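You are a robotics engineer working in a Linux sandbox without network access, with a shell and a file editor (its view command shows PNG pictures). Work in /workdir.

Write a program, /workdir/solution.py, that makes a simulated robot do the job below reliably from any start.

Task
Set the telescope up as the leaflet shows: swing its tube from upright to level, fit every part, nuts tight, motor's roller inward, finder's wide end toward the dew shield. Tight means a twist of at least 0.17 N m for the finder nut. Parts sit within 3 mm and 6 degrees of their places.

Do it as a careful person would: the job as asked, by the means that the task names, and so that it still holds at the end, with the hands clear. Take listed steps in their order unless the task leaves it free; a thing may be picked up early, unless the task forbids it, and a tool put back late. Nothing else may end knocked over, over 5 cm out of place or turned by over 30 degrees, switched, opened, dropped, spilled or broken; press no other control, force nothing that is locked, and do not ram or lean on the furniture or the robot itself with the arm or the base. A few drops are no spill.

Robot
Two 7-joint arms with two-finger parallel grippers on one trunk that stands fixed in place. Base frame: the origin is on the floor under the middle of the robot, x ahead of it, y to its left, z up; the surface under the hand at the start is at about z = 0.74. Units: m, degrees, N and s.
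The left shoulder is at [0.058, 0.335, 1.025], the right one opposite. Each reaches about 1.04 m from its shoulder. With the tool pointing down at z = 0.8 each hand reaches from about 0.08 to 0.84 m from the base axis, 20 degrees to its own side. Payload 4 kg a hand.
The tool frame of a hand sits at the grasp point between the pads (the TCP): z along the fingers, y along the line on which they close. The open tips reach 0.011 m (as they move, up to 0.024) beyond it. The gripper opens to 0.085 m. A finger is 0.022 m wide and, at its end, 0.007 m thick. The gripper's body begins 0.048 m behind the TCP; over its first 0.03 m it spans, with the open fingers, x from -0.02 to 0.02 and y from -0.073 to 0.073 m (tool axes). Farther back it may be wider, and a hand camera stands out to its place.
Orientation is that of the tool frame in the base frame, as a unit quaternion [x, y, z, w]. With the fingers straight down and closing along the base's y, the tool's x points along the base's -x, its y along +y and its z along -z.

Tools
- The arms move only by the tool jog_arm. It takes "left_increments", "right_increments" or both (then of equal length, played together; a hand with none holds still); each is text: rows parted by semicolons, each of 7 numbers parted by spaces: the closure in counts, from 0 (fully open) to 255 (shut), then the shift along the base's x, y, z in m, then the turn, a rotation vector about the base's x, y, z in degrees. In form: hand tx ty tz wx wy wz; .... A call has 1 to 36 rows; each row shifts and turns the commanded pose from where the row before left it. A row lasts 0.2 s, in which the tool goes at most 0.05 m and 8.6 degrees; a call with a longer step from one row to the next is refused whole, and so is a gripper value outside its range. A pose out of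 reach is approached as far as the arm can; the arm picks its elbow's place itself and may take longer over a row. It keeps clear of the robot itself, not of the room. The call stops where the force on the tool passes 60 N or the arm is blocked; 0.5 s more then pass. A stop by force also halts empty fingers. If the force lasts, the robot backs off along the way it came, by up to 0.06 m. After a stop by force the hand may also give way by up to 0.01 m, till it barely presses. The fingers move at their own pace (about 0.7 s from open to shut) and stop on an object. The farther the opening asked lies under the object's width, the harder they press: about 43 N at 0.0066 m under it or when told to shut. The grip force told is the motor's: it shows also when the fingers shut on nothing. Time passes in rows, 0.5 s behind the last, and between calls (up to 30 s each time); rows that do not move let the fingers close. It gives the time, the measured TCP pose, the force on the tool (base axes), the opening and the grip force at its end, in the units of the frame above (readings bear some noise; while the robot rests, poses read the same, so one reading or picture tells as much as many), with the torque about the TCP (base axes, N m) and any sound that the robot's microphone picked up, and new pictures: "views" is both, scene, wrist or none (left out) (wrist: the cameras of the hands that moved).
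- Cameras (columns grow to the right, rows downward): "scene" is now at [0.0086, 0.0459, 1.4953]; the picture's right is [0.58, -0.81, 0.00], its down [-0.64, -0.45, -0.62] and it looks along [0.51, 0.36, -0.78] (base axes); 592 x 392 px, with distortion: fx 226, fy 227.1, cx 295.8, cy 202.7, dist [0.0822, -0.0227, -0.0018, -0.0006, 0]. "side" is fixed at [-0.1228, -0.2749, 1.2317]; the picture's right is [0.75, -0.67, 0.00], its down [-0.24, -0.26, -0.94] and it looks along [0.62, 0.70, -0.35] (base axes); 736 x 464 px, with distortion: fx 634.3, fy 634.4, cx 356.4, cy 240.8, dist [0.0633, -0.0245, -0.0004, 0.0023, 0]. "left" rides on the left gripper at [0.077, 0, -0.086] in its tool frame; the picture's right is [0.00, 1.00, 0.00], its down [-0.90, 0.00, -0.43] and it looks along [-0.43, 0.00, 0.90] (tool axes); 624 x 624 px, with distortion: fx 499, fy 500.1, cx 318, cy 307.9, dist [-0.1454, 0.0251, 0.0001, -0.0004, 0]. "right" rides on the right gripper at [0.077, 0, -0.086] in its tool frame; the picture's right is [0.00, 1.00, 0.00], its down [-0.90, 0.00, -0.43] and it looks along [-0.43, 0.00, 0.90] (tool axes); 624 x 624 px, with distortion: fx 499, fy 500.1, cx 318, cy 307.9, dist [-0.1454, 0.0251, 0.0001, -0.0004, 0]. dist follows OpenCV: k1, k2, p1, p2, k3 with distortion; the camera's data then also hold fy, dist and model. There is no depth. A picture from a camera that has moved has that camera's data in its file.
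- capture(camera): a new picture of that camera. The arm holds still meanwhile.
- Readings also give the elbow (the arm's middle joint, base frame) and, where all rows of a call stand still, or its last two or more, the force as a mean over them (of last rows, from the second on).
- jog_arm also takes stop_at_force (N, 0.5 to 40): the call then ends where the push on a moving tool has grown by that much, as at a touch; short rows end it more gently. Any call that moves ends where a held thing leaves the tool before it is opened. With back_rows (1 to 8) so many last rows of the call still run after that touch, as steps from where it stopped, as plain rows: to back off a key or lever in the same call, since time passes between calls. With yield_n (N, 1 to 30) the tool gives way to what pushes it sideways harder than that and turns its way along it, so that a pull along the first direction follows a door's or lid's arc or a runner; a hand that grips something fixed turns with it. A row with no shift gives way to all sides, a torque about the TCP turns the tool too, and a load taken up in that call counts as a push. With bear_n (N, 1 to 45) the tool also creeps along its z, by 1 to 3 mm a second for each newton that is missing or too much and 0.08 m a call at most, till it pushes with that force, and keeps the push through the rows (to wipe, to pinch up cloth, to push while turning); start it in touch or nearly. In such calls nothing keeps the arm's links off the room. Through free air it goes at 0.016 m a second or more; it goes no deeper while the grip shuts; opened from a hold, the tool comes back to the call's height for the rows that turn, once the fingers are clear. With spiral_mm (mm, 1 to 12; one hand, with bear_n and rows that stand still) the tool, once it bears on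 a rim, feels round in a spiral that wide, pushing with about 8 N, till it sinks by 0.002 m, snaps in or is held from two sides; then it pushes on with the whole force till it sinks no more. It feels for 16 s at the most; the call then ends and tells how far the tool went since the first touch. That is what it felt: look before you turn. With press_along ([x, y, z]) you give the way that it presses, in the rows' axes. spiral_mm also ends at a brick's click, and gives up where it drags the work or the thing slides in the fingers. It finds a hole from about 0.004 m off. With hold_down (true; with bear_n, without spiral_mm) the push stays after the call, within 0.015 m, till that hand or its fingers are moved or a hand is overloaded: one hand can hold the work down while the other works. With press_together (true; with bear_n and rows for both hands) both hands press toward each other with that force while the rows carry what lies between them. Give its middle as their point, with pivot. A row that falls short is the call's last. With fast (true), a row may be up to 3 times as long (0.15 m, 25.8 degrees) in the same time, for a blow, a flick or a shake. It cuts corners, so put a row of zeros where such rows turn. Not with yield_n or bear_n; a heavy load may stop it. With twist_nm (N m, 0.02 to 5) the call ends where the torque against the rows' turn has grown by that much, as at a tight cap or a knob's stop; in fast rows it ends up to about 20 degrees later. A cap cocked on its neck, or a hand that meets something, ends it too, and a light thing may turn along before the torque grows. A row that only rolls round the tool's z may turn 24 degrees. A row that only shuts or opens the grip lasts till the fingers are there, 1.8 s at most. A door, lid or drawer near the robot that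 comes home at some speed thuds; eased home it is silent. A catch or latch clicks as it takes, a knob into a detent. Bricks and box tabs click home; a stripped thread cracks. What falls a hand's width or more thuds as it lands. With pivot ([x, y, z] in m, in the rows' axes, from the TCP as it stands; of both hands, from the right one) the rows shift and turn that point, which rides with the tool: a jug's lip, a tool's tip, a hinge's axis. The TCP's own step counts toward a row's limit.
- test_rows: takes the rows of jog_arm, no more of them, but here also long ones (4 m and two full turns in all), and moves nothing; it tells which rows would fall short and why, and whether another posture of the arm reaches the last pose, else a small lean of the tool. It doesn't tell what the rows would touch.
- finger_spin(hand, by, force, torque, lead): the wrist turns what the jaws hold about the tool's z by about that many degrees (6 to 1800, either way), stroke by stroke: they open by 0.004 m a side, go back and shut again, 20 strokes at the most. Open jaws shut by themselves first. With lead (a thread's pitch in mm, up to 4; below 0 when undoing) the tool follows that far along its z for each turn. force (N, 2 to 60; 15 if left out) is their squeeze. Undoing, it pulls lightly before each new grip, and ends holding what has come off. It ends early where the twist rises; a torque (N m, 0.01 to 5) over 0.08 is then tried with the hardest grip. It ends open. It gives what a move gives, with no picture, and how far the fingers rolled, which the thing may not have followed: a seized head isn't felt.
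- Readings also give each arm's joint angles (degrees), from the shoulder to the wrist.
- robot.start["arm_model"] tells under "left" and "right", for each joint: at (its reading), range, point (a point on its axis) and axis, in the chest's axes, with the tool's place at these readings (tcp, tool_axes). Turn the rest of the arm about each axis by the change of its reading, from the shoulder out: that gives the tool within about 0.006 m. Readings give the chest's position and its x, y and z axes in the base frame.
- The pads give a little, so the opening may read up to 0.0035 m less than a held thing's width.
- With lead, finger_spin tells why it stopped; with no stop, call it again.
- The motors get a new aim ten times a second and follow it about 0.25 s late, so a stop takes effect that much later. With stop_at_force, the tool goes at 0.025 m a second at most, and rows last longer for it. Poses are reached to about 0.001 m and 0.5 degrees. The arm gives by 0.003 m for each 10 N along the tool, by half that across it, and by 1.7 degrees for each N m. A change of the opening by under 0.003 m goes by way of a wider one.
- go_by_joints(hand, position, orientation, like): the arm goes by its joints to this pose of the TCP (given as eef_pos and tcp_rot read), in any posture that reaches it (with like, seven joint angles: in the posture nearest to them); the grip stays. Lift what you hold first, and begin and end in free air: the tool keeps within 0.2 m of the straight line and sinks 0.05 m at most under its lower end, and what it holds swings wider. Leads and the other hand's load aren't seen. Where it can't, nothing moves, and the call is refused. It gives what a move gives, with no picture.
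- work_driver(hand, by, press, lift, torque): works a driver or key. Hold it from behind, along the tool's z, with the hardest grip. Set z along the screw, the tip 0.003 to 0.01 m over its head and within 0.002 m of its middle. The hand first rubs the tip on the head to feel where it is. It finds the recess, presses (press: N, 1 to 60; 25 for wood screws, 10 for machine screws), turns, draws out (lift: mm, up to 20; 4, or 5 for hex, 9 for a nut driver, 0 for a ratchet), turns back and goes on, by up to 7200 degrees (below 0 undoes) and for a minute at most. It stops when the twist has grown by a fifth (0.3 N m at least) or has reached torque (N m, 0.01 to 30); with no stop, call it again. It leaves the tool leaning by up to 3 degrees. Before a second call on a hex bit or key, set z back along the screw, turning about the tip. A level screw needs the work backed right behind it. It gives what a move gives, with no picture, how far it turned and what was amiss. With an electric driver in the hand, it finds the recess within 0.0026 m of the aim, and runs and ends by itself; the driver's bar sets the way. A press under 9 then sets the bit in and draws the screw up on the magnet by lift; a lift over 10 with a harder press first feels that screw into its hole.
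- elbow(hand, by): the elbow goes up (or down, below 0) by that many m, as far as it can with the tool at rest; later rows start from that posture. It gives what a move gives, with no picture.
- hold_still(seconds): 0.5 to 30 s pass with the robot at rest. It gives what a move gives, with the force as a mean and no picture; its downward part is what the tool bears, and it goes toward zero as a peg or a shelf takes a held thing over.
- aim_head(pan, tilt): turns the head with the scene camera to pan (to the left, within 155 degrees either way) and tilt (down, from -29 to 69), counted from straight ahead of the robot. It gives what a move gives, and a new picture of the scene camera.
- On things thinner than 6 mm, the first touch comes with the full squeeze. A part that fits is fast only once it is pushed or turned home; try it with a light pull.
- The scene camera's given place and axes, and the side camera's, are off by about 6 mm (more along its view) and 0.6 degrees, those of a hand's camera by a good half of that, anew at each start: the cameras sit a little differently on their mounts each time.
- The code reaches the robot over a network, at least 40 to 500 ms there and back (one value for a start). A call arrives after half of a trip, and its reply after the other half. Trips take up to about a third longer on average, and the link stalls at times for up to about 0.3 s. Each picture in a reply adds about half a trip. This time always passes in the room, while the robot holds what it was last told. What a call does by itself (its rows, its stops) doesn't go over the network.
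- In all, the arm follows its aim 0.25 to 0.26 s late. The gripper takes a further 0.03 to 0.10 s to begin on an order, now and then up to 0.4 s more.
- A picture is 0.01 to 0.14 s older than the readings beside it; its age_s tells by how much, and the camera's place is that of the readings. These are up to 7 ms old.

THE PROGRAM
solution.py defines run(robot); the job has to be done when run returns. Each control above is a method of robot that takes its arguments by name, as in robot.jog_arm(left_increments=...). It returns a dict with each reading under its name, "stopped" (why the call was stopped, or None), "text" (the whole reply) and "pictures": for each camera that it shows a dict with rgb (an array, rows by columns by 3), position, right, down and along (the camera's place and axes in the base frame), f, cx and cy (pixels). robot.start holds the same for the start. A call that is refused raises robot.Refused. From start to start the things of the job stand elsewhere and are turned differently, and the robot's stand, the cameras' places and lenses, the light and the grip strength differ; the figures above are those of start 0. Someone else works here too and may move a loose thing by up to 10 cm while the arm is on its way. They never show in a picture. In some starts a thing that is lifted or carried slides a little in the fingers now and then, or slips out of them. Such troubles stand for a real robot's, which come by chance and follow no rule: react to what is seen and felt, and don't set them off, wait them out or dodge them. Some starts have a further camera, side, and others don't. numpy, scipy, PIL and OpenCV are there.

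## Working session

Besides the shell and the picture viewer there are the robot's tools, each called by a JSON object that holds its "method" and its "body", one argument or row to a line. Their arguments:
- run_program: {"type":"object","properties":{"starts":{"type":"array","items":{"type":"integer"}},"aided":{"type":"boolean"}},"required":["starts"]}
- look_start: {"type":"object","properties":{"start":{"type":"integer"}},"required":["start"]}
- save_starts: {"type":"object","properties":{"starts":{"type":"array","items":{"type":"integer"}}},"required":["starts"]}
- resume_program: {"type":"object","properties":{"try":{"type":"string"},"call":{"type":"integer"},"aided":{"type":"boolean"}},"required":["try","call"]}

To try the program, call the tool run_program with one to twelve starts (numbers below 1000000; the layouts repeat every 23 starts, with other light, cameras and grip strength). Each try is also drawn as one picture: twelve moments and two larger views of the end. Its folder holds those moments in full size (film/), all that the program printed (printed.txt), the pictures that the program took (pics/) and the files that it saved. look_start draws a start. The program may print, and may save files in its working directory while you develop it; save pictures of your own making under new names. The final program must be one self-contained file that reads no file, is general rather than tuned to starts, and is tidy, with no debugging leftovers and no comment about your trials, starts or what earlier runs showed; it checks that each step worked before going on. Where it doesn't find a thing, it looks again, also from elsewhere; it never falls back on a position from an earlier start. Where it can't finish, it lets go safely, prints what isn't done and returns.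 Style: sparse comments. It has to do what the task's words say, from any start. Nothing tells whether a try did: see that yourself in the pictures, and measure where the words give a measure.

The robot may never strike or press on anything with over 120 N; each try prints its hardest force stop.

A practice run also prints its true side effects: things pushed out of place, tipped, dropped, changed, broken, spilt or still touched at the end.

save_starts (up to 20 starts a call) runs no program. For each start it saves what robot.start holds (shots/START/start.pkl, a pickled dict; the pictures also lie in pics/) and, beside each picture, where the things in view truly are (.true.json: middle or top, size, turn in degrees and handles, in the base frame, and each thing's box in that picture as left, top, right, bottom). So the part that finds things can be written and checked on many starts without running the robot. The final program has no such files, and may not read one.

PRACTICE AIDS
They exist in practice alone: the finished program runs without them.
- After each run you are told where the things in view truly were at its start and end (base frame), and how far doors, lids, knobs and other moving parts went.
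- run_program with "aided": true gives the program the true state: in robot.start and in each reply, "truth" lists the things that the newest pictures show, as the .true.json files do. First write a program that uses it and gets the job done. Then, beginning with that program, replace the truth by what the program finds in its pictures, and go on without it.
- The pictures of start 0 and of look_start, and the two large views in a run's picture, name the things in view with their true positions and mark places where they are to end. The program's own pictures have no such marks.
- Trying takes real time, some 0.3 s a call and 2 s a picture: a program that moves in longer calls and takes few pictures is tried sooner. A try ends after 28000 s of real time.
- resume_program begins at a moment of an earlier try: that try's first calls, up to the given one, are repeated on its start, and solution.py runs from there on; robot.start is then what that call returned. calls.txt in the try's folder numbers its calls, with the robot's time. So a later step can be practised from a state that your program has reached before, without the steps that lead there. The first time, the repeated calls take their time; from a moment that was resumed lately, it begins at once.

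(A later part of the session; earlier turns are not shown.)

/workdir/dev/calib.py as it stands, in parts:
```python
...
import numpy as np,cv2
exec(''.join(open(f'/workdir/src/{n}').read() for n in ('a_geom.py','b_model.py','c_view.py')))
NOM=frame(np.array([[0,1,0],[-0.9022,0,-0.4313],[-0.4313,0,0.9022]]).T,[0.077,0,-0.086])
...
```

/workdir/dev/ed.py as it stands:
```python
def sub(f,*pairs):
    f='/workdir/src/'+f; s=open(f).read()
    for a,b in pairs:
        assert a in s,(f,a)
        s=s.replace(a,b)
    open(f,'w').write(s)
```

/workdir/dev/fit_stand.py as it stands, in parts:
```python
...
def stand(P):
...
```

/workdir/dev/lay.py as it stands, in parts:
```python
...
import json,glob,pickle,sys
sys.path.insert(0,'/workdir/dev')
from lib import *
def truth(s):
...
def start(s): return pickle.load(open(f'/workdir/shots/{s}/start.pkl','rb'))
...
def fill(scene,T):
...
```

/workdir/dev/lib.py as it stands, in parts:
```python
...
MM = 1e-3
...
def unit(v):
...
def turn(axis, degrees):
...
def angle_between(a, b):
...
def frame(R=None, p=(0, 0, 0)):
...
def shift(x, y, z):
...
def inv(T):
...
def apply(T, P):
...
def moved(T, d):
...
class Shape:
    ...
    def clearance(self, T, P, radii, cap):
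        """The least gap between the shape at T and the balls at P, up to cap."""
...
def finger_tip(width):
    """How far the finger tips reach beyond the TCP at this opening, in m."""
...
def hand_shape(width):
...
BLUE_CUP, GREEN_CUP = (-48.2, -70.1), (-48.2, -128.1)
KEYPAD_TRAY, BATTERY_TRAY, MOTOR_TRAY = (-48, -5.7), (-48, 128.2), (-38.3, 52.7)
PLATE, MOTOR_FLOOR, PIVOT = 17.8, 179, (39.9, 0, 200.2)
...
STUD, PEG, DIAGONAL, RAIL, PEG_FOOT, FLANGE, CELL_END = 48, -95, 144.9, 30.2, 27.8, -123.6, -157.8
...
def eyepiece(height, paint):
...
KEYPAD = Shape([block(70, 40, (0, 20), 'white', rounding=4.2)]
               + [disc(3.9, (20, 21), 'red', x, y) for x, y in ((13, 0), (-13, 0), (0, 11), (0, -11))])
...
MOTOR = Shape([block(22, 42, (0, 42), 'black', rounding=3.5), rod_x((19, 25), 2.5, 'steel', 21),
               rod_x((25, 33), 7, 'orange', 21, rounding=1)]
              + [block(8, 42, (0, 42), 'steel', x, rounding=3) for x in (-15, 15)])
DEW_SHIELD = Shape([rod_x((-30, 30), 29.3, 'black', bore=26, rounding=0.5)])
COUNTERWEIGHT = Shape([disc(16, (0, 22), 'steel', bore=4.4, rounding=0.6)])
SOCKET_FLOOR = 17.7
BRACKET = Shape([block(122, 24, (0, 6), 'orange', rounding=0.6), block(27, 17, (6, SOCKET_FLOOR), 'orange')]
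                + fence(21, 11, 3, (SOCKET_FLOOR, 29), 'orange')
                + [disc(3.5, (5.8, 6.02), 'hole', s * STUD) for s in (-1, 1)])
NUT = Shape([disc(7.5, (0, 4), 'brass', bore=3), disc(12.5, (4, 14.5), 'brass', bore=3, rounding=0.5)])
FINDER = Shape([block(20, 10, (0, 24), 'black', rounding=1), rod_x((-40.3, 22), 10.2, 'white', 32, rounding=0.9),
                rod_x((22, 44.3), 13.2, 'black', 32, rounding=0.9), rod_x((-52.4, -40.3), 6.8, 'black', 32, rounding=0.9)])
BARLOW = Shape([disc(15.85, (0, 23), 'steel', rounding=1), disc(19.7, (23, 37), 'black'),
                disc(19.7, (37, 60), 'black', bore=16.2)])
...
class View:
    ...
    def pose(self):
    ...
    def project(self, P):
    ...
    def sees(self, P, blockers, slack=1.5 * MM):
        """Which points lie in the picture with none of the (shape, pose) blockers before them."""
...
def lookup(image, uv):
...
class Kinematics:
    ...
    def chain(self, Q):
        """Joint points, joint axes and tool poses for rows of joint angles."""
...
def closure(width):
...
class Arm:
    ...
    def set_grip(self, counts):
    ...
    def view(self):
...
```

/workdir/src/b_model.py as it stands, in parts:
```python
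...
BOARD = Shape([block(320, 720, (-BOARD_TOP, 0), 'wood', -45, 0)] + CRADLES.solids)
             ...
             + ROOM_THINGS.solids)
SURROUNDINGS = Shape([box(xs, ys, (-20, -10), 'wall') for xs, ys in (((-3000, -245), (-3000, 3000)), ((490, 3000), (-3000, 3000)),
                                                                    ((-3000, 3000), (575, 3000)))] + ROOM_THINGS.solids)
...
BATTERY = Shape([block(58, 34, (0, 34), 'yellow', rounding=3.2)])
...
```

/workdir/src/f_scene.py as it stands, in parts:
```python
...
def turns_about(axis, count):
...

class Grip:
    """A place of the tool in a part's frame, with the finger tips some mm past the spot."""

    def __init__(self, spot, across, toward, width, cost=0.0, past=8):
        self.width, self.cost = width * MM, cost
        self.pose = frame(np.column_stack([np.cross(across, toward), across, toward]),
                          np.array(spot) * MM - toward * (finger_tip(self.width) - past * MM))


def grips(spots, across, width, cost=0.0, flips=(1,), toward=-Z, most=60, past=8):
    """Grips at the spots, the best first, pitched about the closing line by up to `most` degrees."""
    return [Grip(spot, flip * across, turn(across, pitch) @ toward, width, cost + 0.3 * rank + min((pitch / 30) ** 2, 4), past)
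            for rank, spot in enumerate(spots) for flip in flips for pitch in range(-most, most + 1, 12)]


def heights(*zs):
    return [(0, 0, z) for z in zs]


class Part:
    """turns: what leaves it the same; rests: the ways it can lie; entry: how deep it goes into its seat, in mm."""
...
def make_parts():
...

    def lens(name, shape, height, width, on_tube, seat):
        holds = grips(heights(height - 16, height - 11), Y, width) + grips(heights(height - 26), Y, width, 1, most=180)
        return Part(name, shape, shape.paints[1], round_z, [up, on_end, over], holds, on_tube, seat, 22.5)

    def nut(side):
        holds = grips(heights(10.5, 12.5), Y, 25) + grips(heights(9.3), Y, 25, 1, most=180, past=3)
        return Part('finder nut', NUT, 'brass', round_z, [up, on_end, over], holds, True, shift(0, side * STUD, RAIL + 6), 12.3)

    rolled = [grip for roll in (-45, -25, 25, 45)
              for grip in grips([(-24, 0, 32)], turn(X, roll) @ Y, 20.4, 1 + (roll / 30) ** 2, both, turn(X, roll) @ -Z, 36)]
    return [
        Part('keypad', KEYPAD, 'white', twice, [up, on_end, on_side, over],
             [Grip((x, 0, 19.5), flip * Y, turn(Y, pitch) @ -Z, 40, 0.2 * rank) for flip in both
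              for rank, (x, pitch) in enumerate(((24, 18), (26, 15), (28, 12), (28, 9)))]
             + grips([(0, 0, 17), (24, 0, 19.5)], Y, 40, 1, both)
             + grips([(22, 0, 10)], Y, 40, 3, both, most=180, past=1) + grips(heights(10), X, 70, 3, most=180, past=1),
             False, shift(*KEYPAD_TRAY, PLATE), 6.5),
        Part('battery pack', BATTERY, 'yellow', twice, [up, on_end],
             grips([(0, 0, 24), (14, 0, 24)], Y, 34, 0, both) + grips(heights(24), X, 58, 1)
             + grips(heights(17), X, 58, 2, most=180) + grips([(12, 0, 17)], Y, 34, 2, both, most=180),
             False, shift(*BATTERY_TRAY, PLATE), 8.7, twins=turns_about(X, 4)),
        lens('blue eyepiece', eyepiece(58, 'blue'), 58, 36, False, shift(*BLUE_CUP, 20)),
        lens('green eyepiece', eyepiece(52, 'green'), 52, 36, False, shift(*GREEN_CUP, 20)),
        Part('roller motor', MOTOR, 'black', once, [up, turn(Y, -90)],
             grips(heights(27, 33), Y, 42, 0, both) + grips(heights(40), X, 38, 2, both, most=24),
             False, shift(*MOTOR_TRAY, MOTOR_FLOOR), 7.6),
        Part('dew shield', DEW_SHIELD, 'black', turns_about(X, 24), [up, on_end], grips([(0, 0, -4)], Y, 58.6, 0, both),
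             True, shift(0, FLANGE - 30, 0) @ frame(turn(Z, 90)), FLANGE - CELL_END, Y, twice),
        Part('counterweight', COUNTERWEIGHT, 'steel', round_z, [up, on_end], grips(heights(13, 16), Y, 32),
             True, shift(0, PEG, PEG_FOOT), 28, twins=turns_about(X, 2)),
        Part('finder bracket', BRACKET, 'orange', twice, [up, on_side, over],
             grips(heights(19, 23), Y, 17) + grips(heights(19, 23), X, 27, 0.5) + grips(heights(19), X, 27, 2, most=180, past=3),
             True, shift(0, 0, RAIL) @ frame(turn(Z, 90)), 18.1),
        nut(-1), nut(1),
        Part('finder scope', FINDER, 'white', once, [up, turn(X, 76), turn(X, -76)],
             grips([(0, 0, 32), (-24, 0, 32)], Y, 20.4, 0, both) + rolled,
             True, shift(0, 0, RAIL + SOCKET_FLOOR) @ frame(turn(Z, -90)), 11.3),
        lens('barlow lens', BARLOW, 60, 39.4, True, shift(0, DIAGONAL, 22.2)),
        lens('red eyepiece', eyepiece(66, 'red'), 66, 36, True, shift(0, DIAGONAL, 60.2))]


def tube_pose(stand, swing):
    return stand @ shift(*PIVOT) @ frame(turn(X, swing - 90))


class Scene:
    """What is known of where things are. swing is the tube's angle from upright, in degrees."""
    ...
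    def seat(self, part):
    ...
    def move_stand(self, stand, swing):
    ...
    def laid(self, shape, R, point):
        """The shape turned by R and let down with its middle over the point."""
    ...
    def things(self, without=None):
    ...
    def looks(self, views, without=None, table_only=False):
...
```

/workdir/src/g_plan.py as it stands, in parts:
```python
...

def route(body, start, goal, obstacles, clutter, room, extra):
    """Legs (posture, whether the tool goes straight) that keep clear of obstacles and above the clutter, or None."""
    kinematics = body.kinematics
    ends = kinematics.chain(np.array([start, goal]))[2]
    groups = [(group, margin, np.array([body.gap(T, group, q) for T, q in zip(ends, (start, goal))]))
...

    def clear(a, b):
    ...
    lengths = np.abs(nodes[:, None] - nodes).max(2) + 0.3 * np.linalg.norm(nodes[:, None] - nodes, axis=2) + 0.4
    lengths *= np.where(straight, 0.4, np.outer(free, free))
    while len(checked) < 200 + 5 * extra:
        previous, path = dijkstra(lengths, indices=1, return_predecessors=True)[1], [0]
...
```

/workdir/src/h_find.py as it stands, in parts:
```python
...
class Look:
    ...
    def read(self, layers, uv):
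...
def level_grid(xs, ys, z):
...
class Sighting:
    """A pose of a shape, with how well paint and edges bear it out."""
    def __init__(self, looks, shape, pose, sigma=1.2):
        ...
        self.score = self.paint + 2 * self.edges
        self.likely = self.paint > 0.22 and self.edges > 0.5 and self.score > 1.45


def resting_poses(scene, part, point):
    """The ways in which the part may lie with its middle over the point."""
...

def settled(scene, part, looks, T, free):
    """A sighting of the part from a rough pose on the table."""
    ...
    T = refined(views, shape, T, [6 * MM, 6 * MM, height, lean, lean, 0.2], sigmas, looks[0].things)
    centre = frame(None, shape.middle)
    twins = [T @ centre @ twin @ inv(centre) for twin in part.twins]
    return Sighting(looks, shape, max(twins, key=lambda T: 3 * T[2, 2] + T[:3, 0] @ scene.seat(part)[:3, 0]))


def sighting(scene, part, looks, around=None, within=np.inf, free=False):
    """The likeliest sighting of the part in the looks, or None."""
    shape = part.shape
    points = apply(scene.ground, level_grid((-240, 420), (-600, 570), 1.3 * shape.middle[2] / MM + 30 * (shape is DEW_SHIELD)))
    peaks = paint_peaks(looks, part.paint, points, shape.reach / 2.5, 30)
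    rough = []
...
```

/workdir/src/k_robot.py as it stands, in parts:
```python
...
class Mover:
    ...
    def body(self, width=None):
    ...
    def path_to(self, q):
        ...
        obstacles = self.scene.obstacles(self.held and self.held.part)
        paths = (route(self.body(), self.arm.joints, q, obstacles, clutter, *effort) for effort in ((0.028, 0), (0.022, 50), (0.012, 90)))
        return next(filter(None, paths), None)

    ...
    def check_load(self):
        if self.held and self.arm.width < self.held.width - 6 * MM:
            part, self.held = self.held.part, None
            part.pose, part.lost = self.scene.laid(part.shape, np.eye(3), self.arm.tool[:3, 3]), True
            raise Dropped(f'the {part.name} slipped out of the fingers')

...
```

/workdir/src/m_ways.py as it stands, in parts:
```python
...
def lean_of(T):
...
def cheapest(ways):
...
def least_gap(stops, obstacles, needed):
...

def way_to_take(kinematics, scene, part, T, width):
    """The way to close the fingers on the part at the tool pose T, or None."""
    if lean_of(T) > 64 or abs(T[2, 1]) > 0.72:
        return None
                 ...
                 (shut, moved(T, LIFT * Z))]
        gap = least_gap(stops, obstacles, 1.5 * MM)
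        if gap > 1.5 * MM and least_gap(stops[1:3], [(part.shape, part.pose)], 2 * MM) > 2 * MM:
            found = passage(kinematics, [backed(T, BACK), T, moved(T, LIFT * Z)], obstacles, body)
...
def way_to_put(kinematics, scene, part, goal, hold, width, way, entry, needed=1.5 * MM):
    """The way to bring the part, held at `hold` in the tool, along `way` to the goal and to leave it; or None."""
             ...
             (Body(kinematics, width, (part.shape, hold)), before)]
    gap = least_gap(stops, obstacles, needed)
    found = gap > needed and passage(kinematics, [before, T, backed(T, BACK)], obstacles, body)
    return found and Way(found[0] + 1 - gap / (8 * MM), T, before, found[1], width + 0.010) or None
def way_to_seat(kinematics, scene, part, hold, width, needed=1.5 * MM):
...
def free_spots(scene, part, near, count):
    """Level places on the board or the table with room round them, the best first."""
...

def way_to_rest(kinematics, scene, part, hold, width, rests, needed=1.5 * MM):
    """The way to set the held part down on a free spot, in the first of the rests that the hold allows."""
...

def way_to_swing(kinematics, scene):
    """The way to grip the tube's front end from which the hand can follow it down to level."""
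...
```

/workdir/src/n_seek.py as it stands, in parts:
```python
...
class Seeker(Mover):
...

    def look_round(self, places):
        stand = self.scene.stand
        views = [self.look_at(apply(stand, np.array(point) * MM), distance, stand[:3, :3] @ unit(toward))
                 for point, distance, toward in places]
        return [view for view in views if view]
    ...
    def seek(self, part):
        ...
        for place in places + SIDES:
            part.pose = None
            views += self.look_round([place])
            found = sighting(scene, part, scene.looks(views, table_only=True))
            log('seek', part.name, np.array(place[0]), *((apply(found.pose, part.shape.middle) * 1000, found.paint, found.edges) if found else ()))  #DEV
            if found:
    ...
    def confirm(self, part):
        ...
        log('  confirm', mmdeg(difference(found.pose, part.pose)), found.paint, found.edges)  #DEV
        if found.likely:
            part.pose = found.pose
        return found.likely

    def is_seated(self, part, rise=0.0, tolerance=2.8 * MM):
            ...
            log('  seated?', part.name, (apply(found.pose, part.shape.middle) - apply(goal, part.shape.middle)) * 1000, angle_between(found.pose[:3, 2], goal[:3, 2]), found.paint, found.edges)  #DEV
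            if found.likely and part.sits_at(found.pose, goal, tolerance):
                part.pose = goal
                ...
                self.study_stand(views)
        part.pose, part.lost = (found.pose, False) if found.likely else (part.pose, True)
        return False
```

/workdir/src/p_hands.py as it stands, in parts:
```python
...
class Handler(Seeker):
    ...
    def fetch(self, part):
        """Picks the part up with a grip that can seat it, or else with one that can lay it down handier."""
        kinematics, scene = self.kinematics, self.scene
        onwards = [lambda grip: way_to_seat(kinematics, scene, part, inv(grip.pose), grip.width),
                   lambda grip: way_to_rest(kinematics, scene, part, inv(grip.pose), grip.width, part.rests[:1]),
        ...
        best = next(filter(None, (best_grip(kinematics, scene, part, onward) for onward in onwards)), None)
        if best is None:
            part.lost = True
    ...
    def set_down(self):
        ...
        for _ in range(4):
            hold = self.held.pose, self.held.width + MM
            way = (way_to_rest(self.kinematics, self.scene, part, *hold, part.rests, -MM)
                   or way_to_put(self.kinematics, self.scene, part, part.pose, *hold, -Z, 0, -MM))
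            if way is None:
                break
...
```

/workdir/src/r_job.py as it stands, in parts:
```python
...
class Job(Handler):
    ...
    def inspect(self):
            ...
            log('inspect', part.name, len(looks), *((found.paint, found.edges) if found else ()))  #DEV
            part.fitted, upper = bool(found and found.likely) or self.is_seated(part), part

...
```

View /tmp/a.png

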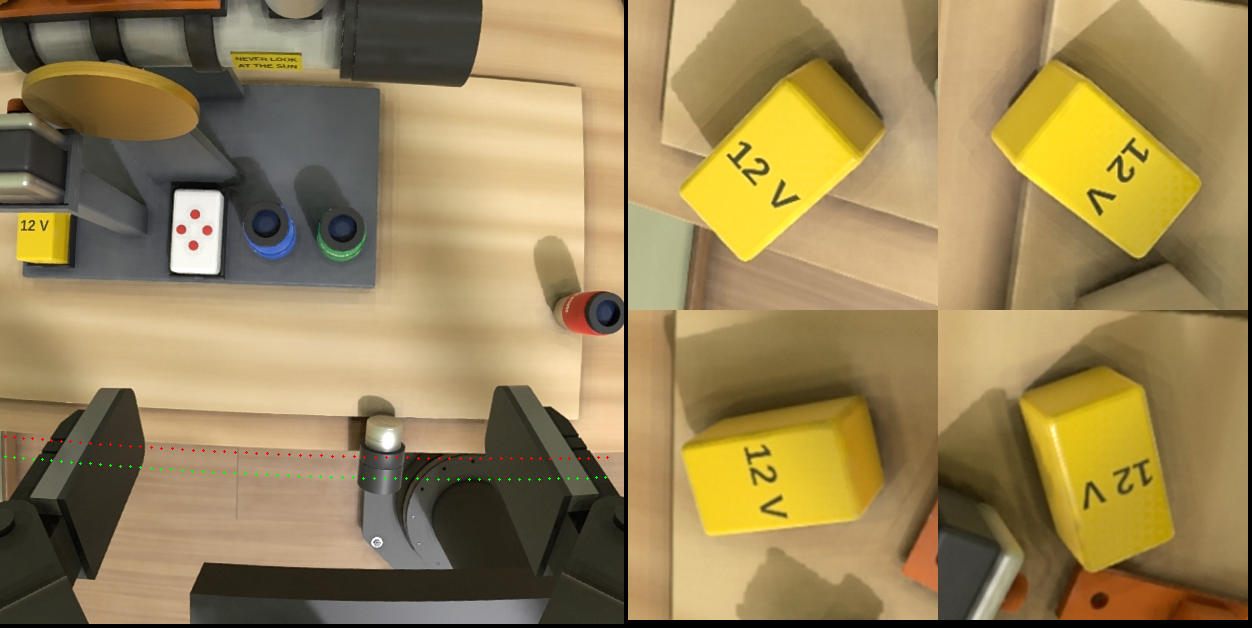

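```bash
cd /workdir && cat > /tmp/e.py <<'E'
import sys; sys.path.insert(0,'/workdir/dev')
from ed import sub
def between(f,a,b,new):
    f='/workdir/src/'+f; s=open(f).read(); i=s.index(a); j=s.index(b,i) if b else len(s)
    open(f,'w').write(s[:i]+new+s[j:])
between('m_ways.py','def way_to_rest(','def way_to_swing(','''def ways_to_rest(kinematics, scene, part, hold, width, rest, needed=1.5 * MM):
    """The ways to set the held part down on free spots in this rest, the best first."""
    tool = lambda R: rest @ R @ hold[:3, :3].T
    own = max((T[:3, :3] for T in part.turns), key=lambda R: -tool(R)[2, 2] - abs(tool(R)[2, 1]))
    for spot in free_spots(scene, part, part.middle, 4) if lean_of(tool(own)) < 64 else ():
        goals = [scene.laid(part.shape, T[:3, :3] @ rest @ own, spot) for T in turns_about(Z, 8)]
        ways = [way_to_put(kinematics, scene, part, goal, hold, width, -Z, 0, needed) for goal in goals]
        yield from sorted(filter(None, ways), key=lambda way: way.cost)


def onward_ways(kinematics, scene, part):
    """For the seat and then for each of the part's rests, a function from a grip to the way there."""
    to_seat = lambda grip: way_to_seat(kinematics, scene, part, inv(grip.pose), grip.width)
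    to_rest = lambda rest, grip: next(ways_to_rest(kinematics, scene, part, inv(grip.pose), grip.width, rest), None)
    return [functools.lru_cache(None)(f) for f in [to_seat] + [functools.partial(to_rest, rest) for rest in part.rests]]


def best_grip(kinematics, scene, part, pose, onwards, needed=1.5 * MM):
    """(grip, way to take the part at the pose) that costs least with the first of the onward ways that any grip allows."""
    take = functools.lru_cache(None)(lambda grip: cheapest(
        way_to_take(kinematics, scene, part, pose, pose @ T @ grip.pose, grip.width, needed) for T in part.turns))
    for onward in onwards:
        best, least = None, np.inf
        for grip in sorted(part.grips, key=lambda grip: grip.cost):
            if grip.cost + 0.25 < least and take(grip) and grip.cost + take(grip).cost < least and onward(grip):
                if grip.cost + take(grip).cost + onward(grip).cost < least:
                    best, least = (grip, take(grip)), grip.cost + take(grip).cost + onward(grip).cost
        if best:
            return best
    return None


def way_to_set_down(kinematics, scene, part, hold, width):
    """The way to set the held part down in its best rest, so that it can be taken on to a better one or to its seat."""
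    onwards, first = onward_ways(kinematics, scene, part), None
    for rank, rest in enumerate(part.rests):
        for way in itertools.islice(ways_to_rest(kinematics, scene, part, hold, width, rest, -MM), 10):
            if best_grip(kinematics, scene, part, way.pose @ hold, onwards[:rank + 1]):
                return way
            first = first or way
    return first or way_to_put(kinematics, scene, part, part.pose, hold, width, -Z, 0, -MM)


''')
sub('m_ways.py',("def way_to_take(kinematics, scene, part, T, width):\n    \"\"\"The way to close the fingers on the part at the tool pose T, or None.","def way_to_take(kinematics, scene, part, pose, T, width, needed):\n    \"\"\"The way to the tool pose T with the fingers round the part at its pose, or None."),
("""        gap = least_gap(stops, obstacles, 1.5 * MM)
        if gap > 1.5 * MM and least_gap(stops[1:3], [(part.shape, part.pose)], 2 * MM) > 2 * MM:""","""        gap = least_gap(stops, obstacles, needed)
        if gap > needed and least_gap(stops[1:3], [(part.shape, pose)], 2 * MM) > 2 * MM:"""))
between('p_hands.py',"        kinematics, scene = self.kinematics, self.scene\n        onwards","        if best is None:",
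'''        onwards = onward_ways(self.kinematics, self.scene, part)
        choose = functools.partial(best_grip, self.kinematics, self.scene, part, part.pose, onwards)
        best = choose() or choose(-0.5 * MM)
''')
between('p_hands.py',"            hold = self.held.pose, self.held.width + MM","            if way is None:",
"            way = way_to_set_down(self.kinematics, self.scene, part, self.held.pose, self.held.width + MM)\n")
sub('f_scene.py',
("""        holds = grips(heights(10.5, 12.5), Y, 25) + grips(heights(9.3), Y, 25, 1, most=180, past=3)
""","""        holds = (grips(heights(10.5, 12.5), Y, 25) + grips(heights(9.3), Y, 25, 1, most=180, past=3)
                 + grips([(7, 0, 11), (-7, 0, 11)], Y, 25, 2, past=5))
"""),
("Part('battery pack', BATTERY, 'yellow', twice, [up, on_end],","Part('battery pack', BATTERY, 'yellow', twice, [up, on_side, on_end, over],"))
sub('b_model.py',("(-3000, -245)","(-3000, -275)"))
sub('h_find.py',("level_grid((-240, 420)","level_grid((-255, 420)"),
("""        self.likely = self.paint > 0.22 and self.edges > 0.5 and self.score > 1.45
""","""        self.likely = self.paint > 0.22 and self.edges > 0.5 and self.score > 1.45
        # Enough where the part is expected, perhaps among things of its own paint.
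        self.plausible = self.likely or self.paint > -0.4 and self.edges > 0.56 and self.score > 1.1
"""),
('''def settled(scene''','''def label_shows(looks, T):
    """For the top of the battery pack at T: 1 if pictures show print on it, -1 if they show it blank, 0 if they miss it."""
    P, shares = apply(T, np.array([(x, y, 34.3) for x in range(-6, 7) for y in range(-12, 13)]) * MM), []
    for look in looks:
        if unit(look.view.eye - P[0]) @ T[:3, 2] > 0.25 and look.view.sees(P, look.things).mean() > 0.9:
            red = lookup(look.view.rgb, look.view.project(P)[None])[0, :, 0]
            shares.append(np.mean(red < 0.7 * np.percentile(red, 85)))
    return np.sign(max(shares) - 0.05) if shares else 0


def best_twin(scene, part, looks, T):
    """Of the poses with the same outline as T, the one that the label bears out, or else the handiest."""
    centre = frame(None, part.shape.middle)
    label = lambda T: label_shows(looks, T) if part.shape is BATTERY else 0
    return max((T @ centre @ twin @ inv(centre) for twin in part.twins),
               key=lambda T: 10 * label(T) + 3 * T[2, 2] + T[:3, 0] @ scene.seat(part)[:3, 0])


def settled(scene'''),
("""    centre = frame(None, shape.middle)
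    twins = [T @ centre @ twin @ inv(centre) for twin in part.twins]
    return Sighting(looks, shape, max(twins, key=lambda T: 3 * T[2, 2] + T[:3, 0] @ scene.seat(part)[:3, 0]))
""","""    return Sighting(looks, shape, best_twin(scene, part, looks, T))
"""))
sub('n_seek.py',
("""        if found.likely:
            part.pose = found.pose
        return found.likely
""","""        if found.plausible:
            part.pose = found.pose
        return found.plausible and not (part.shape is BATTERY and label_shows(looks, part.pose) < 0)
"""),
("if found.likely and part.sits_at","if found.plausible and part.sits_at"),
("(found.pose, False) if found.likely","(found.pose, False) if found.plausible"),
("def look_round(self, places):","def look_round(self, places, without=None):"),
("stand[:3, :3] @ unit(toward))\n","stand[:3, :3] @ unit(toward), without)\n"),
("""            part.pose = None
            views += self.look_round([place])
            found = sighting(scene, part, scene.looks(views, table_only=True))
""","""            views += self.look_round([place], part)
            found = sighting(scene, part, scene.looks(views, part, table_only=True))
"""))
sub('r_job.py',("bool(found and found.likely)","bool(found and found.plausible)"))
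sub('k_robot.py',("""            part, self.held = self.held.part, None
""","""            part, opening, self.held = self.held.part, self.held.width + 0.010, None
            self.arm.set_grip(closure(opening))
"""),
("""        paths = (route(self.body(), self.arm.joints, q, obstacles, clutter, *effort) for effort in ((0.028, 0), (0.022, 50), (0.012, 90)))
""","""        # A load is kept over the table.
        toll = lambda P: 10 * np.maximum(0, -0.15 - apply(inv(self.scene.ground), P)[:, 0]) if self.held else 0 * P[:, 0]
        paths = (route(self.body(), self.arm.joints, q, obstacles, clutter, toll, *effort)
                 for effort in ((0.028, 0), (0.022, 50), (0.012, 90)))
"""))
sub('g_plan.py',("clutter, room, extra):","clutter, toll, room, extra):"),
("""    lengths *= np.where(straight, 0.4, np.outer(free, free))
""","""    tolls = toll(kinematics.chain(nodes)[2][:, :3, 3])
    lengths = (np.where(straight, 0.4, 1) * lengths + tolls + tolls[:, None]) * (straight | np.outer(free, free))
"""))
E
python3 /tmp/e.py; python3 dev/build.py; cat > dev/t_drop.py <<'E'
"""virtual recovery from random dropped poses: t_drop.py seed count [part indices]"""
import sys,time,os
from lay import *
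def drop(seed,parts):
    rng=np.random.default_rng(seed); s=int(rng.integers(23)); i=int(rng.choice(parts))
    k=Kinematics(start(s),'left'); sc=Scene(); fill(sc,truth(s))
    if i>=4: sc.move_stand(sc.stand,90)
    for p in sc.parts[:i]: p.pose=sc.seat(p); p.fitted=True
    p=sc.parts[i]; r=int(rng.integers(len(p.rests)))
    a=p.middle if p.pose is not None else sc.stand[:3,3]; b=sc.seat(p)[:3,3]
    while True:
        t=rng.random(); pt=a+(b-a)*t+rng.normal(size=3)*0.05
        T=sc.laid(p.shape,turn(Z,rng.random()*360)@p.rests[r],pt); P=apply(T,p.shape.points); P=P[P[:,2]>P[:,2].min()+5*MM]
        if apply(inv(sc.stand),pt)[0]>-0.23 and all(sh.clearance(Q,P,np.zeros(len(P)),0.01)>0 for sh,Q in sc.things(p)+[(BOARD,sc.ground)]): break
    p.pose=T; return s,k,sc,p,r
def recover(k,sc,p):
    out=[]
    for n in range(6):
        on=onward_ways(k,sc,p); b=best_grip(k,sc,p,p.pose,on)
        if not b: b=best_grip(k,sc,p,p.pose,on,-0.5*MM); out.append('tight')
        if not b: return out+['NOGRIP']
        g,take=b; out.append(f'{g.cost:.1f}/{lean_of(take.pose):.0f}')
        w=way_to_seat(k,sc,p,inv(g.pose),g.width+MM,-MM)
        if w: return out+[f'seat/{lean_of(w.pose):.0f}']
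        w=way_to_set_down(k,sc,p,inv(g.pose),g.width)
        if not w: return out+['NOREST']
        p.pose=w.pose@inv(g.pose); out.append(f'rest{angle_between(p.pose[:3,2],Z):.0f}/{lean_of(w.pose):.0f}')
    return out+['LOOP']
if __name__=='__main__':
    parts=[int(a) for a in sys.argv[3:]] or list(range(13))
    for seed in range(int(sys.argv[1]),int(sys.argv[1])+int(sys.argv[2])):
        t0=time.time(); s,k,sc,p,r=drop(seed,parts); at=(apply(inv(sc.stand),p.middle)*1000).round().astype(int)
        print(seed,'L',s,p.name,'r',r,at,*recover(k,sc,p),f'{time.time()-t0:.0f}s',flush=True)
E
cd dev; export OMP_NUM_THREADS=1; (timeout 540 python3 t_drop.py 0 60 > /tmp/p1 2>&1 & timeout 540 python3 t_drop.py 100 60 > /tmp/p2 2>&1; wait); cat /tmp/p1 /tmp/p2 | wc -l; cat /tmp/p1 /tmp/p2 | grep -E 'rest|NO|LOOP|Error|tight'
```

```text
117
0 L 19 finder nut r 1 [-200   37   12] 5.0/6 rest90/6 4.6/42 seat/48 7s
1 L 10 counterweight r 1 [ 67 -95  34] tight NOGRIP 1s
4 L 16 red eyepiece r 2 [  27 -150   51] tight NOGRIP 4s
6 L 10 counterweight r 1 [ 149 -114    7] tight NOGRIP 1s
7 L 21 finder nut r 2 [ -10 -129   25] tight NOGRIP 3s
9 L 9 barlow lens r 2 [127  57  25] 5.0/36 rest90/54 2.6/42 seat/48 7s
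10 L 17 red eyepiece r 0 [15 54 51] tight NOGRIP 10s
11 L 3 battery pack r 3 [-143  140   17] 6.0/36 rest90/54 2.4/54 seat/36 3s
12 L 14 green eyepiece r 2 [-123   70   26] 5.0/36 rest90/54 2.9/42 seat/48 12s
13 L 20 barlow lens r 2 [ 15 117  48] 5.0/36 rest90/54 2.6/42 seat/48 7s
14 L 3 finder scope r 1 [-135   58   11] tight NOGRIP 0s
15 L 21 finder nut r 2 [-179   24    7] 5.0/0 rest180/0 5.0/0 rest180/0 5.0/0 rest180/0 5.0/0 rest180/0 5.0/0 rest180/0 5.0/0 rest180/0 LOOP 148s
16 L 12 finder bracket r 2 [ 41 -17  32] tight NOGRIP 0s
17 L 17 finder scope r 0 [ 33 100  40] tight NOGRIP 1s
21 L 6 finder scope r 1 [86 82 29] tight NOGRIP 0s
22 L 17 roller motor r 1 [-210  325   21] 4.0/30 rest0/60 0.0/0 seat/0 1s
23 L 0 finder nut r 1 [-105 -155   12] tight NOGRIP 3s
24 L 8 roller motor r 1 [-186  425   17] 2.6/42 rest0/48 0.0/0 seat/0 1s
25 L 11 blue eyepiece r 2 [  23 -146   47] 5.0/36 rest90/54 2.6/42 seat/48 11s
29 L 21 keypad r 2 [-90  18  38] tight 4.4/54 rest0/36 0.6/9 seat/9 3s
30 L 2 green eyepiece r 2 [ 160 -129   17] 5.0/36 rest90/54 1.7/54 seat/36 10s
31 L 12 barlow lens r 1 [ -62 -196   20] 5.0/16 rest90/6 2.6/42 seat/48 5s
32 L 20 blue eyepiece r 2 [138 -47  20] 5.0/36 rest90/54 2.6/42 seat/48 6s
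33 L 20 dew shield r 0 [  45 -194   29] 0.6/24 rest0/24 0.0/0 seat/0 4s
35 L 2 roller motor r 1 [67 59 44] tight NOGRIP 0s
38 L 5 counterweight r 0 [ -12 -160   24] tight NOGRIP 6s
41 L 15 red eyepiece r 2 [ 118 -357   28] 5.0/36 rest90/54 5.0/30 seat/60 8s
42 L 2 finder scope r 1 [ 55 -52  29] tight NOGRIP 0s
44 L 15 battery pack r 3 [-24 222  17] 6.0/36 rest90/54 5.0/30 rest0/60 1.2/12 seat/12 6s
45 L 21 finder bracket r 2 [ 37 -44  32] tight NOGRIP 0s
48 L 2 dew shield r 0 [ 75 102  47] 0.6/28 rest0/24 0.0/0 seat/0 4s
49 L 0 roller motor r 1 [-184  166   26] 2.6/42 rest0/48 0.0/0 seat/0 1s
50 L 17 finder scope r 2 [ 50 126  29] tight NOGRIP 0s
51 L 8 red eyepiece r 2 [  85 -276   33] 5.0/36 rest90/54 4.0/30 seat/60 12s
52 L 22 finder nut r 0 [115   5   7] tight 2.5/12 seat/12 17s
53 L 17 keypad r 2 [-76  -3  38] 7.0/18 rest90/18 4.4/54 rest0/36 0.6/9 seat/9 6s
55 L 22 finder scope r 2 [ 69 106  29] tight NOGRIP 0s
56 L 8 finder nut r 1 [79 64 30] tight NOGRIP 4s
57 L 1 finder nut r 2 [121 -63   2] tight NOGRIP 3s
58 L 11 roller motor r 1 [-124  132   26] tight NOGRIP 0s
59 L 18 finder bracket r 2 [-133 -116   15] tight NOGRIP 1s
101 L 7 red eyepiece r 2 [164 -60  24] 5.0/36 rest90/54 2.6/42 seat/48 8s
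102 L 10 blue eyepiece r 1 [ 84 -70  30] 5.0/44 rest90/42 2.6/42 seat/48 4s
104 L 16 finder scope r 1 [130  -5   5] tight NOGRIP 0s
105 L 6 finder nut r 2 [-114 -350    7] 5.0/0 rest180/0 5.0/0 rest180/0 5.0/0 rest180/0 5.0/0 rest180/0 5.0/0 rest180/0 5.0/0 rest180/0 LOOP 105s
106 L 12 red eyepiece r 1 [  45 -324   18] 5.0/6 rest90/6 4.0/30 seat/60 8s
107 L 2 finder nut r 2 [ 21 -48  25] tight NOGRIP 4s
108 L 0 barlow lens r 2 [-168  -27   30] 5.0/36 rest90/54 2.6/42 seat/48 8s
111 L 10 battery pack r 2 [-125  220   29] 6.0/6 rest90/6 4.0/30 rest0/60 1.2/12 seat/12 8s
112 L 4 battery pack r 3 [-146  387   12] 6.0/36 rest90/54 4.0/30 rest0/60 1.2/12 seat/12 7s
113 L 6 keypad r 3 [-204  118   11] 7.0/36 rest180/36 7.0/36 rest180/36 7.0/36 rest180/36 7.0/36 rest180/36 7.0/36 rest180/36 7.0/36 rest180/36 LOOP 57s
114 L 3 finder nut r 2 [ 10 -84  25] tight NOGRIP 4s
116 L 5 blue eyepiece r 1 [-126  -88   18] 5.0/6 rest90/6 2.6/42 seat/48 6s
117 L 3 barlow lens r 0 [ 33 -51  48] tight NOGRIP 10s
123 L 0 finder nut r 1 [-152 -125   12] tight 4.6/44 seat/48 3s
124 L 20 finder scope r 2 [43 53 29] tight NOGRIP 0s
127 L 11 keypad r 2 [-188 -172   20] 7.0/30 rest90/30 4.4/54 rest0/36 0.4/12 seat/12 5s
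128 L 16 finder nut r 2 [ -8 -55  25] tight NOGRIP 4s
130 L 16 dew shield r 0 [ 71 140  47] tight NOGRIP 2s
135 L 10 finder bracket r 2 [40 55 32] tight NOGRIP 0s
138 L 14 finder bracket r 2 [-120 -173   15] tight NOGRIP 1s
140 L 14 finder nut r 2 [ 200 -173   -2] 5.0/0 rest180/0 5.0/0 rest180/0 5.0/0 rest180/0 5.0/0 rest180/0 5.0/0 rest180/0 5.0/0 rest180/0 LOOP 111s
141 L 8 finder nut r 2 [-227 -101   -2] tight NOGRIP 3s
142 L 0 keypad r 2 [-111  168   20] 7.0/6 rest90/6 4.4/54 rest0/36 0.4/12 seat/12 4s
143 L 21 dew shield r 1 [ 83 100  48] tight NOGRIP 2s
146 L 20 finder scope r 1 [-58 209  11] tight NOGRIP 0s
148 L 2 finder nut r 1 [-182   53   12] 5.0/6 rest90/6 3.7/54 seat/36 9s
149 L 7 battery pack r 3 [-117  224   17] 6.0/48 rest180/48 6.0/36 rest90/54 5.0/30 rest0/60 1.4/36 seat/36 15s
150 L 12 keypad r 2 [-27 210  20] 7.0/6 rest90/6 4.4/54 rest0/36 0.6/9 seat/9 6s
151 L 16 counterweight r 1 [  39 -175   18] tight NOGRIP 1s
153 L 16 red eyepiece r 1 [  17 -195   18] tight 5.0/42 rest90/42 2.6/42 seat/48 8s
155 L 2 roller motor r 1 [-17 337  26] 2.6/42 rest0/48 0.0/0 seat/0 1s
```

```bash
cd /workdir
cat > /tmp/e.py <<'E'
import sys; sys.path.insert(0,'/workdir/dev')
from ed import sub
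def between(f,a,b,new):
    f='/workdir/src/'+f; s=open(f).read(); i=s.index(a); j=s.index(b,i) if b else len(s)
    open(f,'w').write(s[:i]+new+s[j:])
between('f_scene.py','class Grip:','def heights','''class Grip:
    """A place of the tool in a part's frame, with the finger tips some mm past the spot and their middle aside from it."""

    def __init__(self, spot, across, toward, width, cost=0.0, past=8, aside=0):
        self.width, self.cost = width * MM, cost
        self.pose = (frame(np.column_stack([np.cross(across, toward), across, toward]), np.array(spot) * MM)
                     @ shift(aside, 0, past - finger_tip(self.width) / MM))


def grips(spots, across, width, cost=0.0, flips=(1,), toward=-Z, most=60, past=8, asides=(0,)):
    """Grips at the spots, the best first, pitched about the closing line by up to `most` degrees."""
    return [Grip(spot, flip * across, turn(across, pitch) @ toward, width, cost + 0.3 * rank + min((pitch / 30) ** 2, 4), past, aside)
            for rank, spot in enumerate(spots) for flip in flips for pitch in range(-most, most + 1, 12) for aside in asides]


''')
between('f_scene.py','    def lens(','def tube_pose','''    def lens(name, shape, height, width, on_tube, seat):
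        holds = grips(heights(height - 16, height - 11), Y, width) + grips(heights(height - 26), Y, width, 1, most=180)
        return Part(name, shape, shape.paints[1], round_z, [up, on_end, over], holds, on_tube, seat, 22.5)

    def nut(side):
        holds = (grips(heights(10.5, 12.5), Y, 25) + grips(heights(9.3), Y, 25, 1, most=180, past=3)
                 + grips(heights(10.5), Y, 25, 2, past=4, asides=(-7, 7))
                 + grips(heights(7.5), Y, 25, 2, toward=Z, most=48, past=2, asides=(-7, 7)))
        return Part('finder nut', NUT, 'brass', round_z, [up, on_end, over], holds, True, shift(0, side * STUD, RAIL + 6), 12.3)

    rolled = [grip for roll, past in ((25, 8), (45, 5), (58, 3), (76, 8)) for R in (turn(X, roll), turn(X, -roll))
              for grip in grips([(-24, 0, 32)], R @ Y, 20.4, 1 + roll / 30, both, R @ -Z, 48, past)]
    return [
        Part('keypad', KEYPAD, 'white', twice, [up, on_end, on_side, over],
             [Grip((x, 0, 19.5), flip * Y, turn(Y, pitch) @ -Z, 40, 0.2 * rank) for flip in both
              for rank, (x, pitch) in enumerate(((24, 18), (26, 15), (28, 12), (28, 9)))]
             + grips([(0, 0, 17), (24, 0, 19.5)], Y, 40, 1, both)
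             + grips([(22, 0, 10)], Y, 40, 3, both, most=180, past=1) + grips(heights(10), X, 70, 3, most=180, past=1)
             + grips([(24, 0, 5)], Y, 40, 3, both, Z, past=3),
             False, shift(*KEYPAD_TRAY, PLATE), 6.5),
        Part('battery pack', BATTERY, 'yellow', twice, [up, on_side, on_end, over],
             grips([(0, 0, 24), (14, 0, 24)], Y, 34, 0, both) + grips(heights(24), X, 58, 1)
             + grips(heights(17), X, 58, 2, most=180) + grips([(12, 0, 17)], Y, 34, 2, both, most=180),
             False, shift(*BATTERY_TRAY, PLATE), 8.7, twins=turns_about(X, 4)),
        lens('blue eyepiece', eyepiece(58, 'blue'), 58, 36, False, shift(*BLUE_CUP, 20)),
        lens('green eyepiece', eyepiece(52, 'green'), 52, 36, False, shift(*GREEN_CUP, 20)),
        Part('roller motor', MOTOR, 'black', once, [up, turn(Y, -90)],
             grips(heights(27, 33), Y, 42, 0, both) + grips(heights(40), X, 38, 2, both, most=24)
             + grips(heights(21), Y, 42, 2, both, most=180),
             False, shift(*MOTOR_TRAY, MOTOR_FLOOR), 7.6, twins=turns_about(X, 4)),
        Part('dew shield', DEW_SHIELD, 'black', turns_about(X, 24), [up, on_end],
             grips([(0, 0, -4)], Y, 58.6, 0, both) + grips([(0, 0, 0)], Y, 58.6, 1, most=180, past=4),
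             True, shift(0, FLANGE - 30, 0) @ frame(turn(Z, 90)), FLANGE - CELL_END, Y, twice),
        Part('counterweight', COUNTERWEIGHT, 'steel', round_z, [up, on_end],
             grips(heights(13, 16), Y, 32) + grips(heights(11), Y, 32, 1, most=180, past=3),
             True, shift(0, PEG, PEG_FOOT), 28, twins=turns_about(X, 2)),
        Part('finder bracket', BRACKET, 'orange', twice, [up, on_side, turn(X, 145), over],
             grips(heights(19, 23), Y, 17) + grips(heights(19, 23), X, 27, 0.5) + grips(heights(19), X, 27, 2, most=180, past=3)
             + grips([(0, 0, 3), (30, 0, 3)], Y, 24, 3, both, Z, 36, 6),
             True, shift(0, 0, RAIL) @ frame(turn(Z, 90)), 18.1),
        nut(-1), nut(1),
        Part('finder scope', FINDER, 'white', once, [up, turn(X, 76), turn(X, -76)],
             grips([(0, 0, 32), (-24, 0, 32)], Y, 20.4, 0, both) + rolled,
             True, shift(0, 0, RAIL + SOCKET_FLOOR) @ frame(turn(Z, -90)), 11.3),
        lens('barlow lens', BARLOW, 60, 39.4, True, shift(0, DIAGONAL, 22.2)),
        lens('red eyepiece', eyepiece(66, 'red'), 66, 36, True, shift(0, DIAGONAL, 60.2))]


''')
sub('m_ways.py',("if lean_of(T) > 64 or abs(T[2, 1]) > 0.72:","if lean_of(T) > 74 or abs(T[2, 1]) > 0.72:"),
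("""    for spot in free_spots(scene, part, part.middle, 4) if lean_of(tool(own)) < 64 else ():
        goals = [scene.laid(part.shape, T[:3, :3] @ rest @ own, spot) for T in turns_about(Z, 8)]
""","""    # The part may have to be let go a little above the table, where the finger tips reach lower than it.
    lowest = lambda P: (P @ tool(own)[2]).min()
    drop = max(0, lowest(apply(hold, part.shape.points)) + 2.5 * MM - lowest(hand_shape(width + 0.010).points))
    for spot in free_spots(scene, part, part.middle, 4) if lean_of(tool(own)) < 64 and drop < 9 * MM else ():
        goals = [moved(scene.laid(part.shape, T[:3, :3] @ rest @ own, spot), drop * Z) for T in turns_about(Z, 8)]
"""))
sub('h_find.py',("    centre = frame(None, part.shape.middle)\n    label","    centre = frame(None, part.shape.middle)\n    label"))
E
python3 /tmp/e.py; python3 dev/build.py; cat > /tmp/d.py <<'E'
import sys; sys.path.insert(0,'/workdir/dev')
from t_drop import *
for seed in map(int,sys.argv[1:]):
    t0=time.time(); s,k,sc,p,r=drop(seed,list(range(13))); at=(apply(inv(sc.stand),p.middle)*1000).round().astype(int)
    print(seed,'L',s,p.name,'r',r,at,*recover(k,sc,p),f'{time.time()-t0:.0f}s',flush=True)
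E
export OMP_NUM_THREADS=1; python3 -c "
import sys; sys.path.insert(0,'/workdir/dev')
from lay import *
print(MOTOR.middle)"; (timeout 540 python3 /tmp/d.py 1 4 6 7 10 14 15 21 23 35 38 50 55 56 57 58 59 > /tmp/p1 2>&1 & timeout 540 python3 /tmp/d.py 104 105 113 114 117 130 138 140 141 143 146 149 151 0 116 > /tmp/p2 2>&1; wait); cat /tmp/p1 /tmp/p2
```

```text
[0.007 0.    0.021]
1 L 10 counterweight r 1 [ 67 -95  34] tight NOGRIP 3s
4 L 16 red eyepiece r 2 [  27 -150   51] 5.0/72 rest90/18 2.6/42 seat/48 9s
6 L 10 counterweight r 1 [ 149 -114    7] 5.0/6 rest90/6 5.0/33 seat/60 9s
7 L 21 finder nut r 2 [ -10 -129   25] tight NOGRIP 8s
10 L 17 red eyepiece r 0 [15 54 51] tight NOGRIP 10s
14 L 3 finder scope r 1 [-135   58   11] 3.5/0 rest76/0 2.9/18 rest0/58 0.0/0 seat/0 3s
15 L 21 finder nut r 2 [-179   24    7] 3.4/36 rest90/54 1.6/66 seat/24 18s
21 L 6 finder scope r 1 [86 82 29] 2.9/18 rest0/58 0.0/0 seat/0 1s
23 L 0 finder nut r 1 [-105 -155   12] tight NOGRIP 4s
35 L 2 roller motor r 1 [67 59 44] tight NOGRIP 1s
38 L 5 counterweight r 0 [ -12 -160   24] tight NOGRIP 9s
50 L 17 finder scope r 2 [ 50 126  29] tight NOGRIP 1s
55 L 22 finder scope r 2 [ 69 106  29] tight NOGRIP 1s
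56 L 8 finder nut r 1 [79 64 30] tight NOGRIP 6s
57 L 1 finder nut r 2 [121 -63   2] tight 2.0/0 rest180/0 3.4/36 rest180/36 3.4/36 rest180/36 3.4/36 rest180/36 3.4/36 rest180/36 3.4/36 rest180/36 LOOP 169s
58 L 11 roller motor r 1 [-124  132   26] tight 6.0/30 rest90/30 1.4/54 rest0/36 0.0/0 seat/0 8s
59 L 18 finder bracket r 2 [-133 -116   18] 3.0/35 rest145/35 6.0/61 rest90/6 4.6/42 seat/48 14s
104 L 16 finder scope r 1 [130  -5   5] tight NOGRIP 1s
105 L 6 finder nut r 2 [-114 -350    7] 3.4/36 rest90/54 4.6/42 seat/48 14s
113 L 6 keypad r 3 [-204  118   11] 4.4/36 rest180/36 4.4/36 rest180/36 4.4/36 rest180/36 4.4/36 rest180/36 4.4/36 rest180/36 4.4/36 rest180/36 LOOP 73s
114 L 3 finder nut r 2 [ 10 -84  25] tight NOGRIP 9s
117 L 3 barlow lens r 0 [ 33 -51  48] tight NOGRIP 12s
130 L 16 dew shield r 0 [ 71 140  47] tight NOGRIP 6s
138 L 14 finder bracket r 2 [-120 -173   18] 3.0/35 rest145/35 6.0/61 rest90/6 4.6/42 seat/48 12s
140 L 14 finder nut r 2 [ 200 -173   -2] 3.4/36 rest90/54 4.6/42 seat/48 28s
141 L 8 finder nut r 2 [-227 -101   -2] 3.4/36 rest90/54 6.0/30 seat/60 13s
143 L 21 dew shield r 1 [ 83 100  48] tight NOGRIP 9s
146 L 20 finder scope r 1 [-58 209  11] 3.7/12 rest76/12 2.9/18 rest0/58 0.0/0 seat/0 3s
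149 L 7 battery pack r 3 [-117  224   17] 6.0/48 rest180/48 6.0/36 rest90/54 5.0/30 rest0/60 1.4/36 seat/36 18s
151 L 16 counterweight r 1 [  39 -175   18] tight NOGRIP 3s
0 L 19 finder nut r 1 [-200   37   12] 5.0/6 rest90/6 2.6/66 seat/24 12s
116 L 5 blue eyepiece r 1 [-126  -88   18] 5.0/6 rest90/6 2.6/42 seat/48 9s
```

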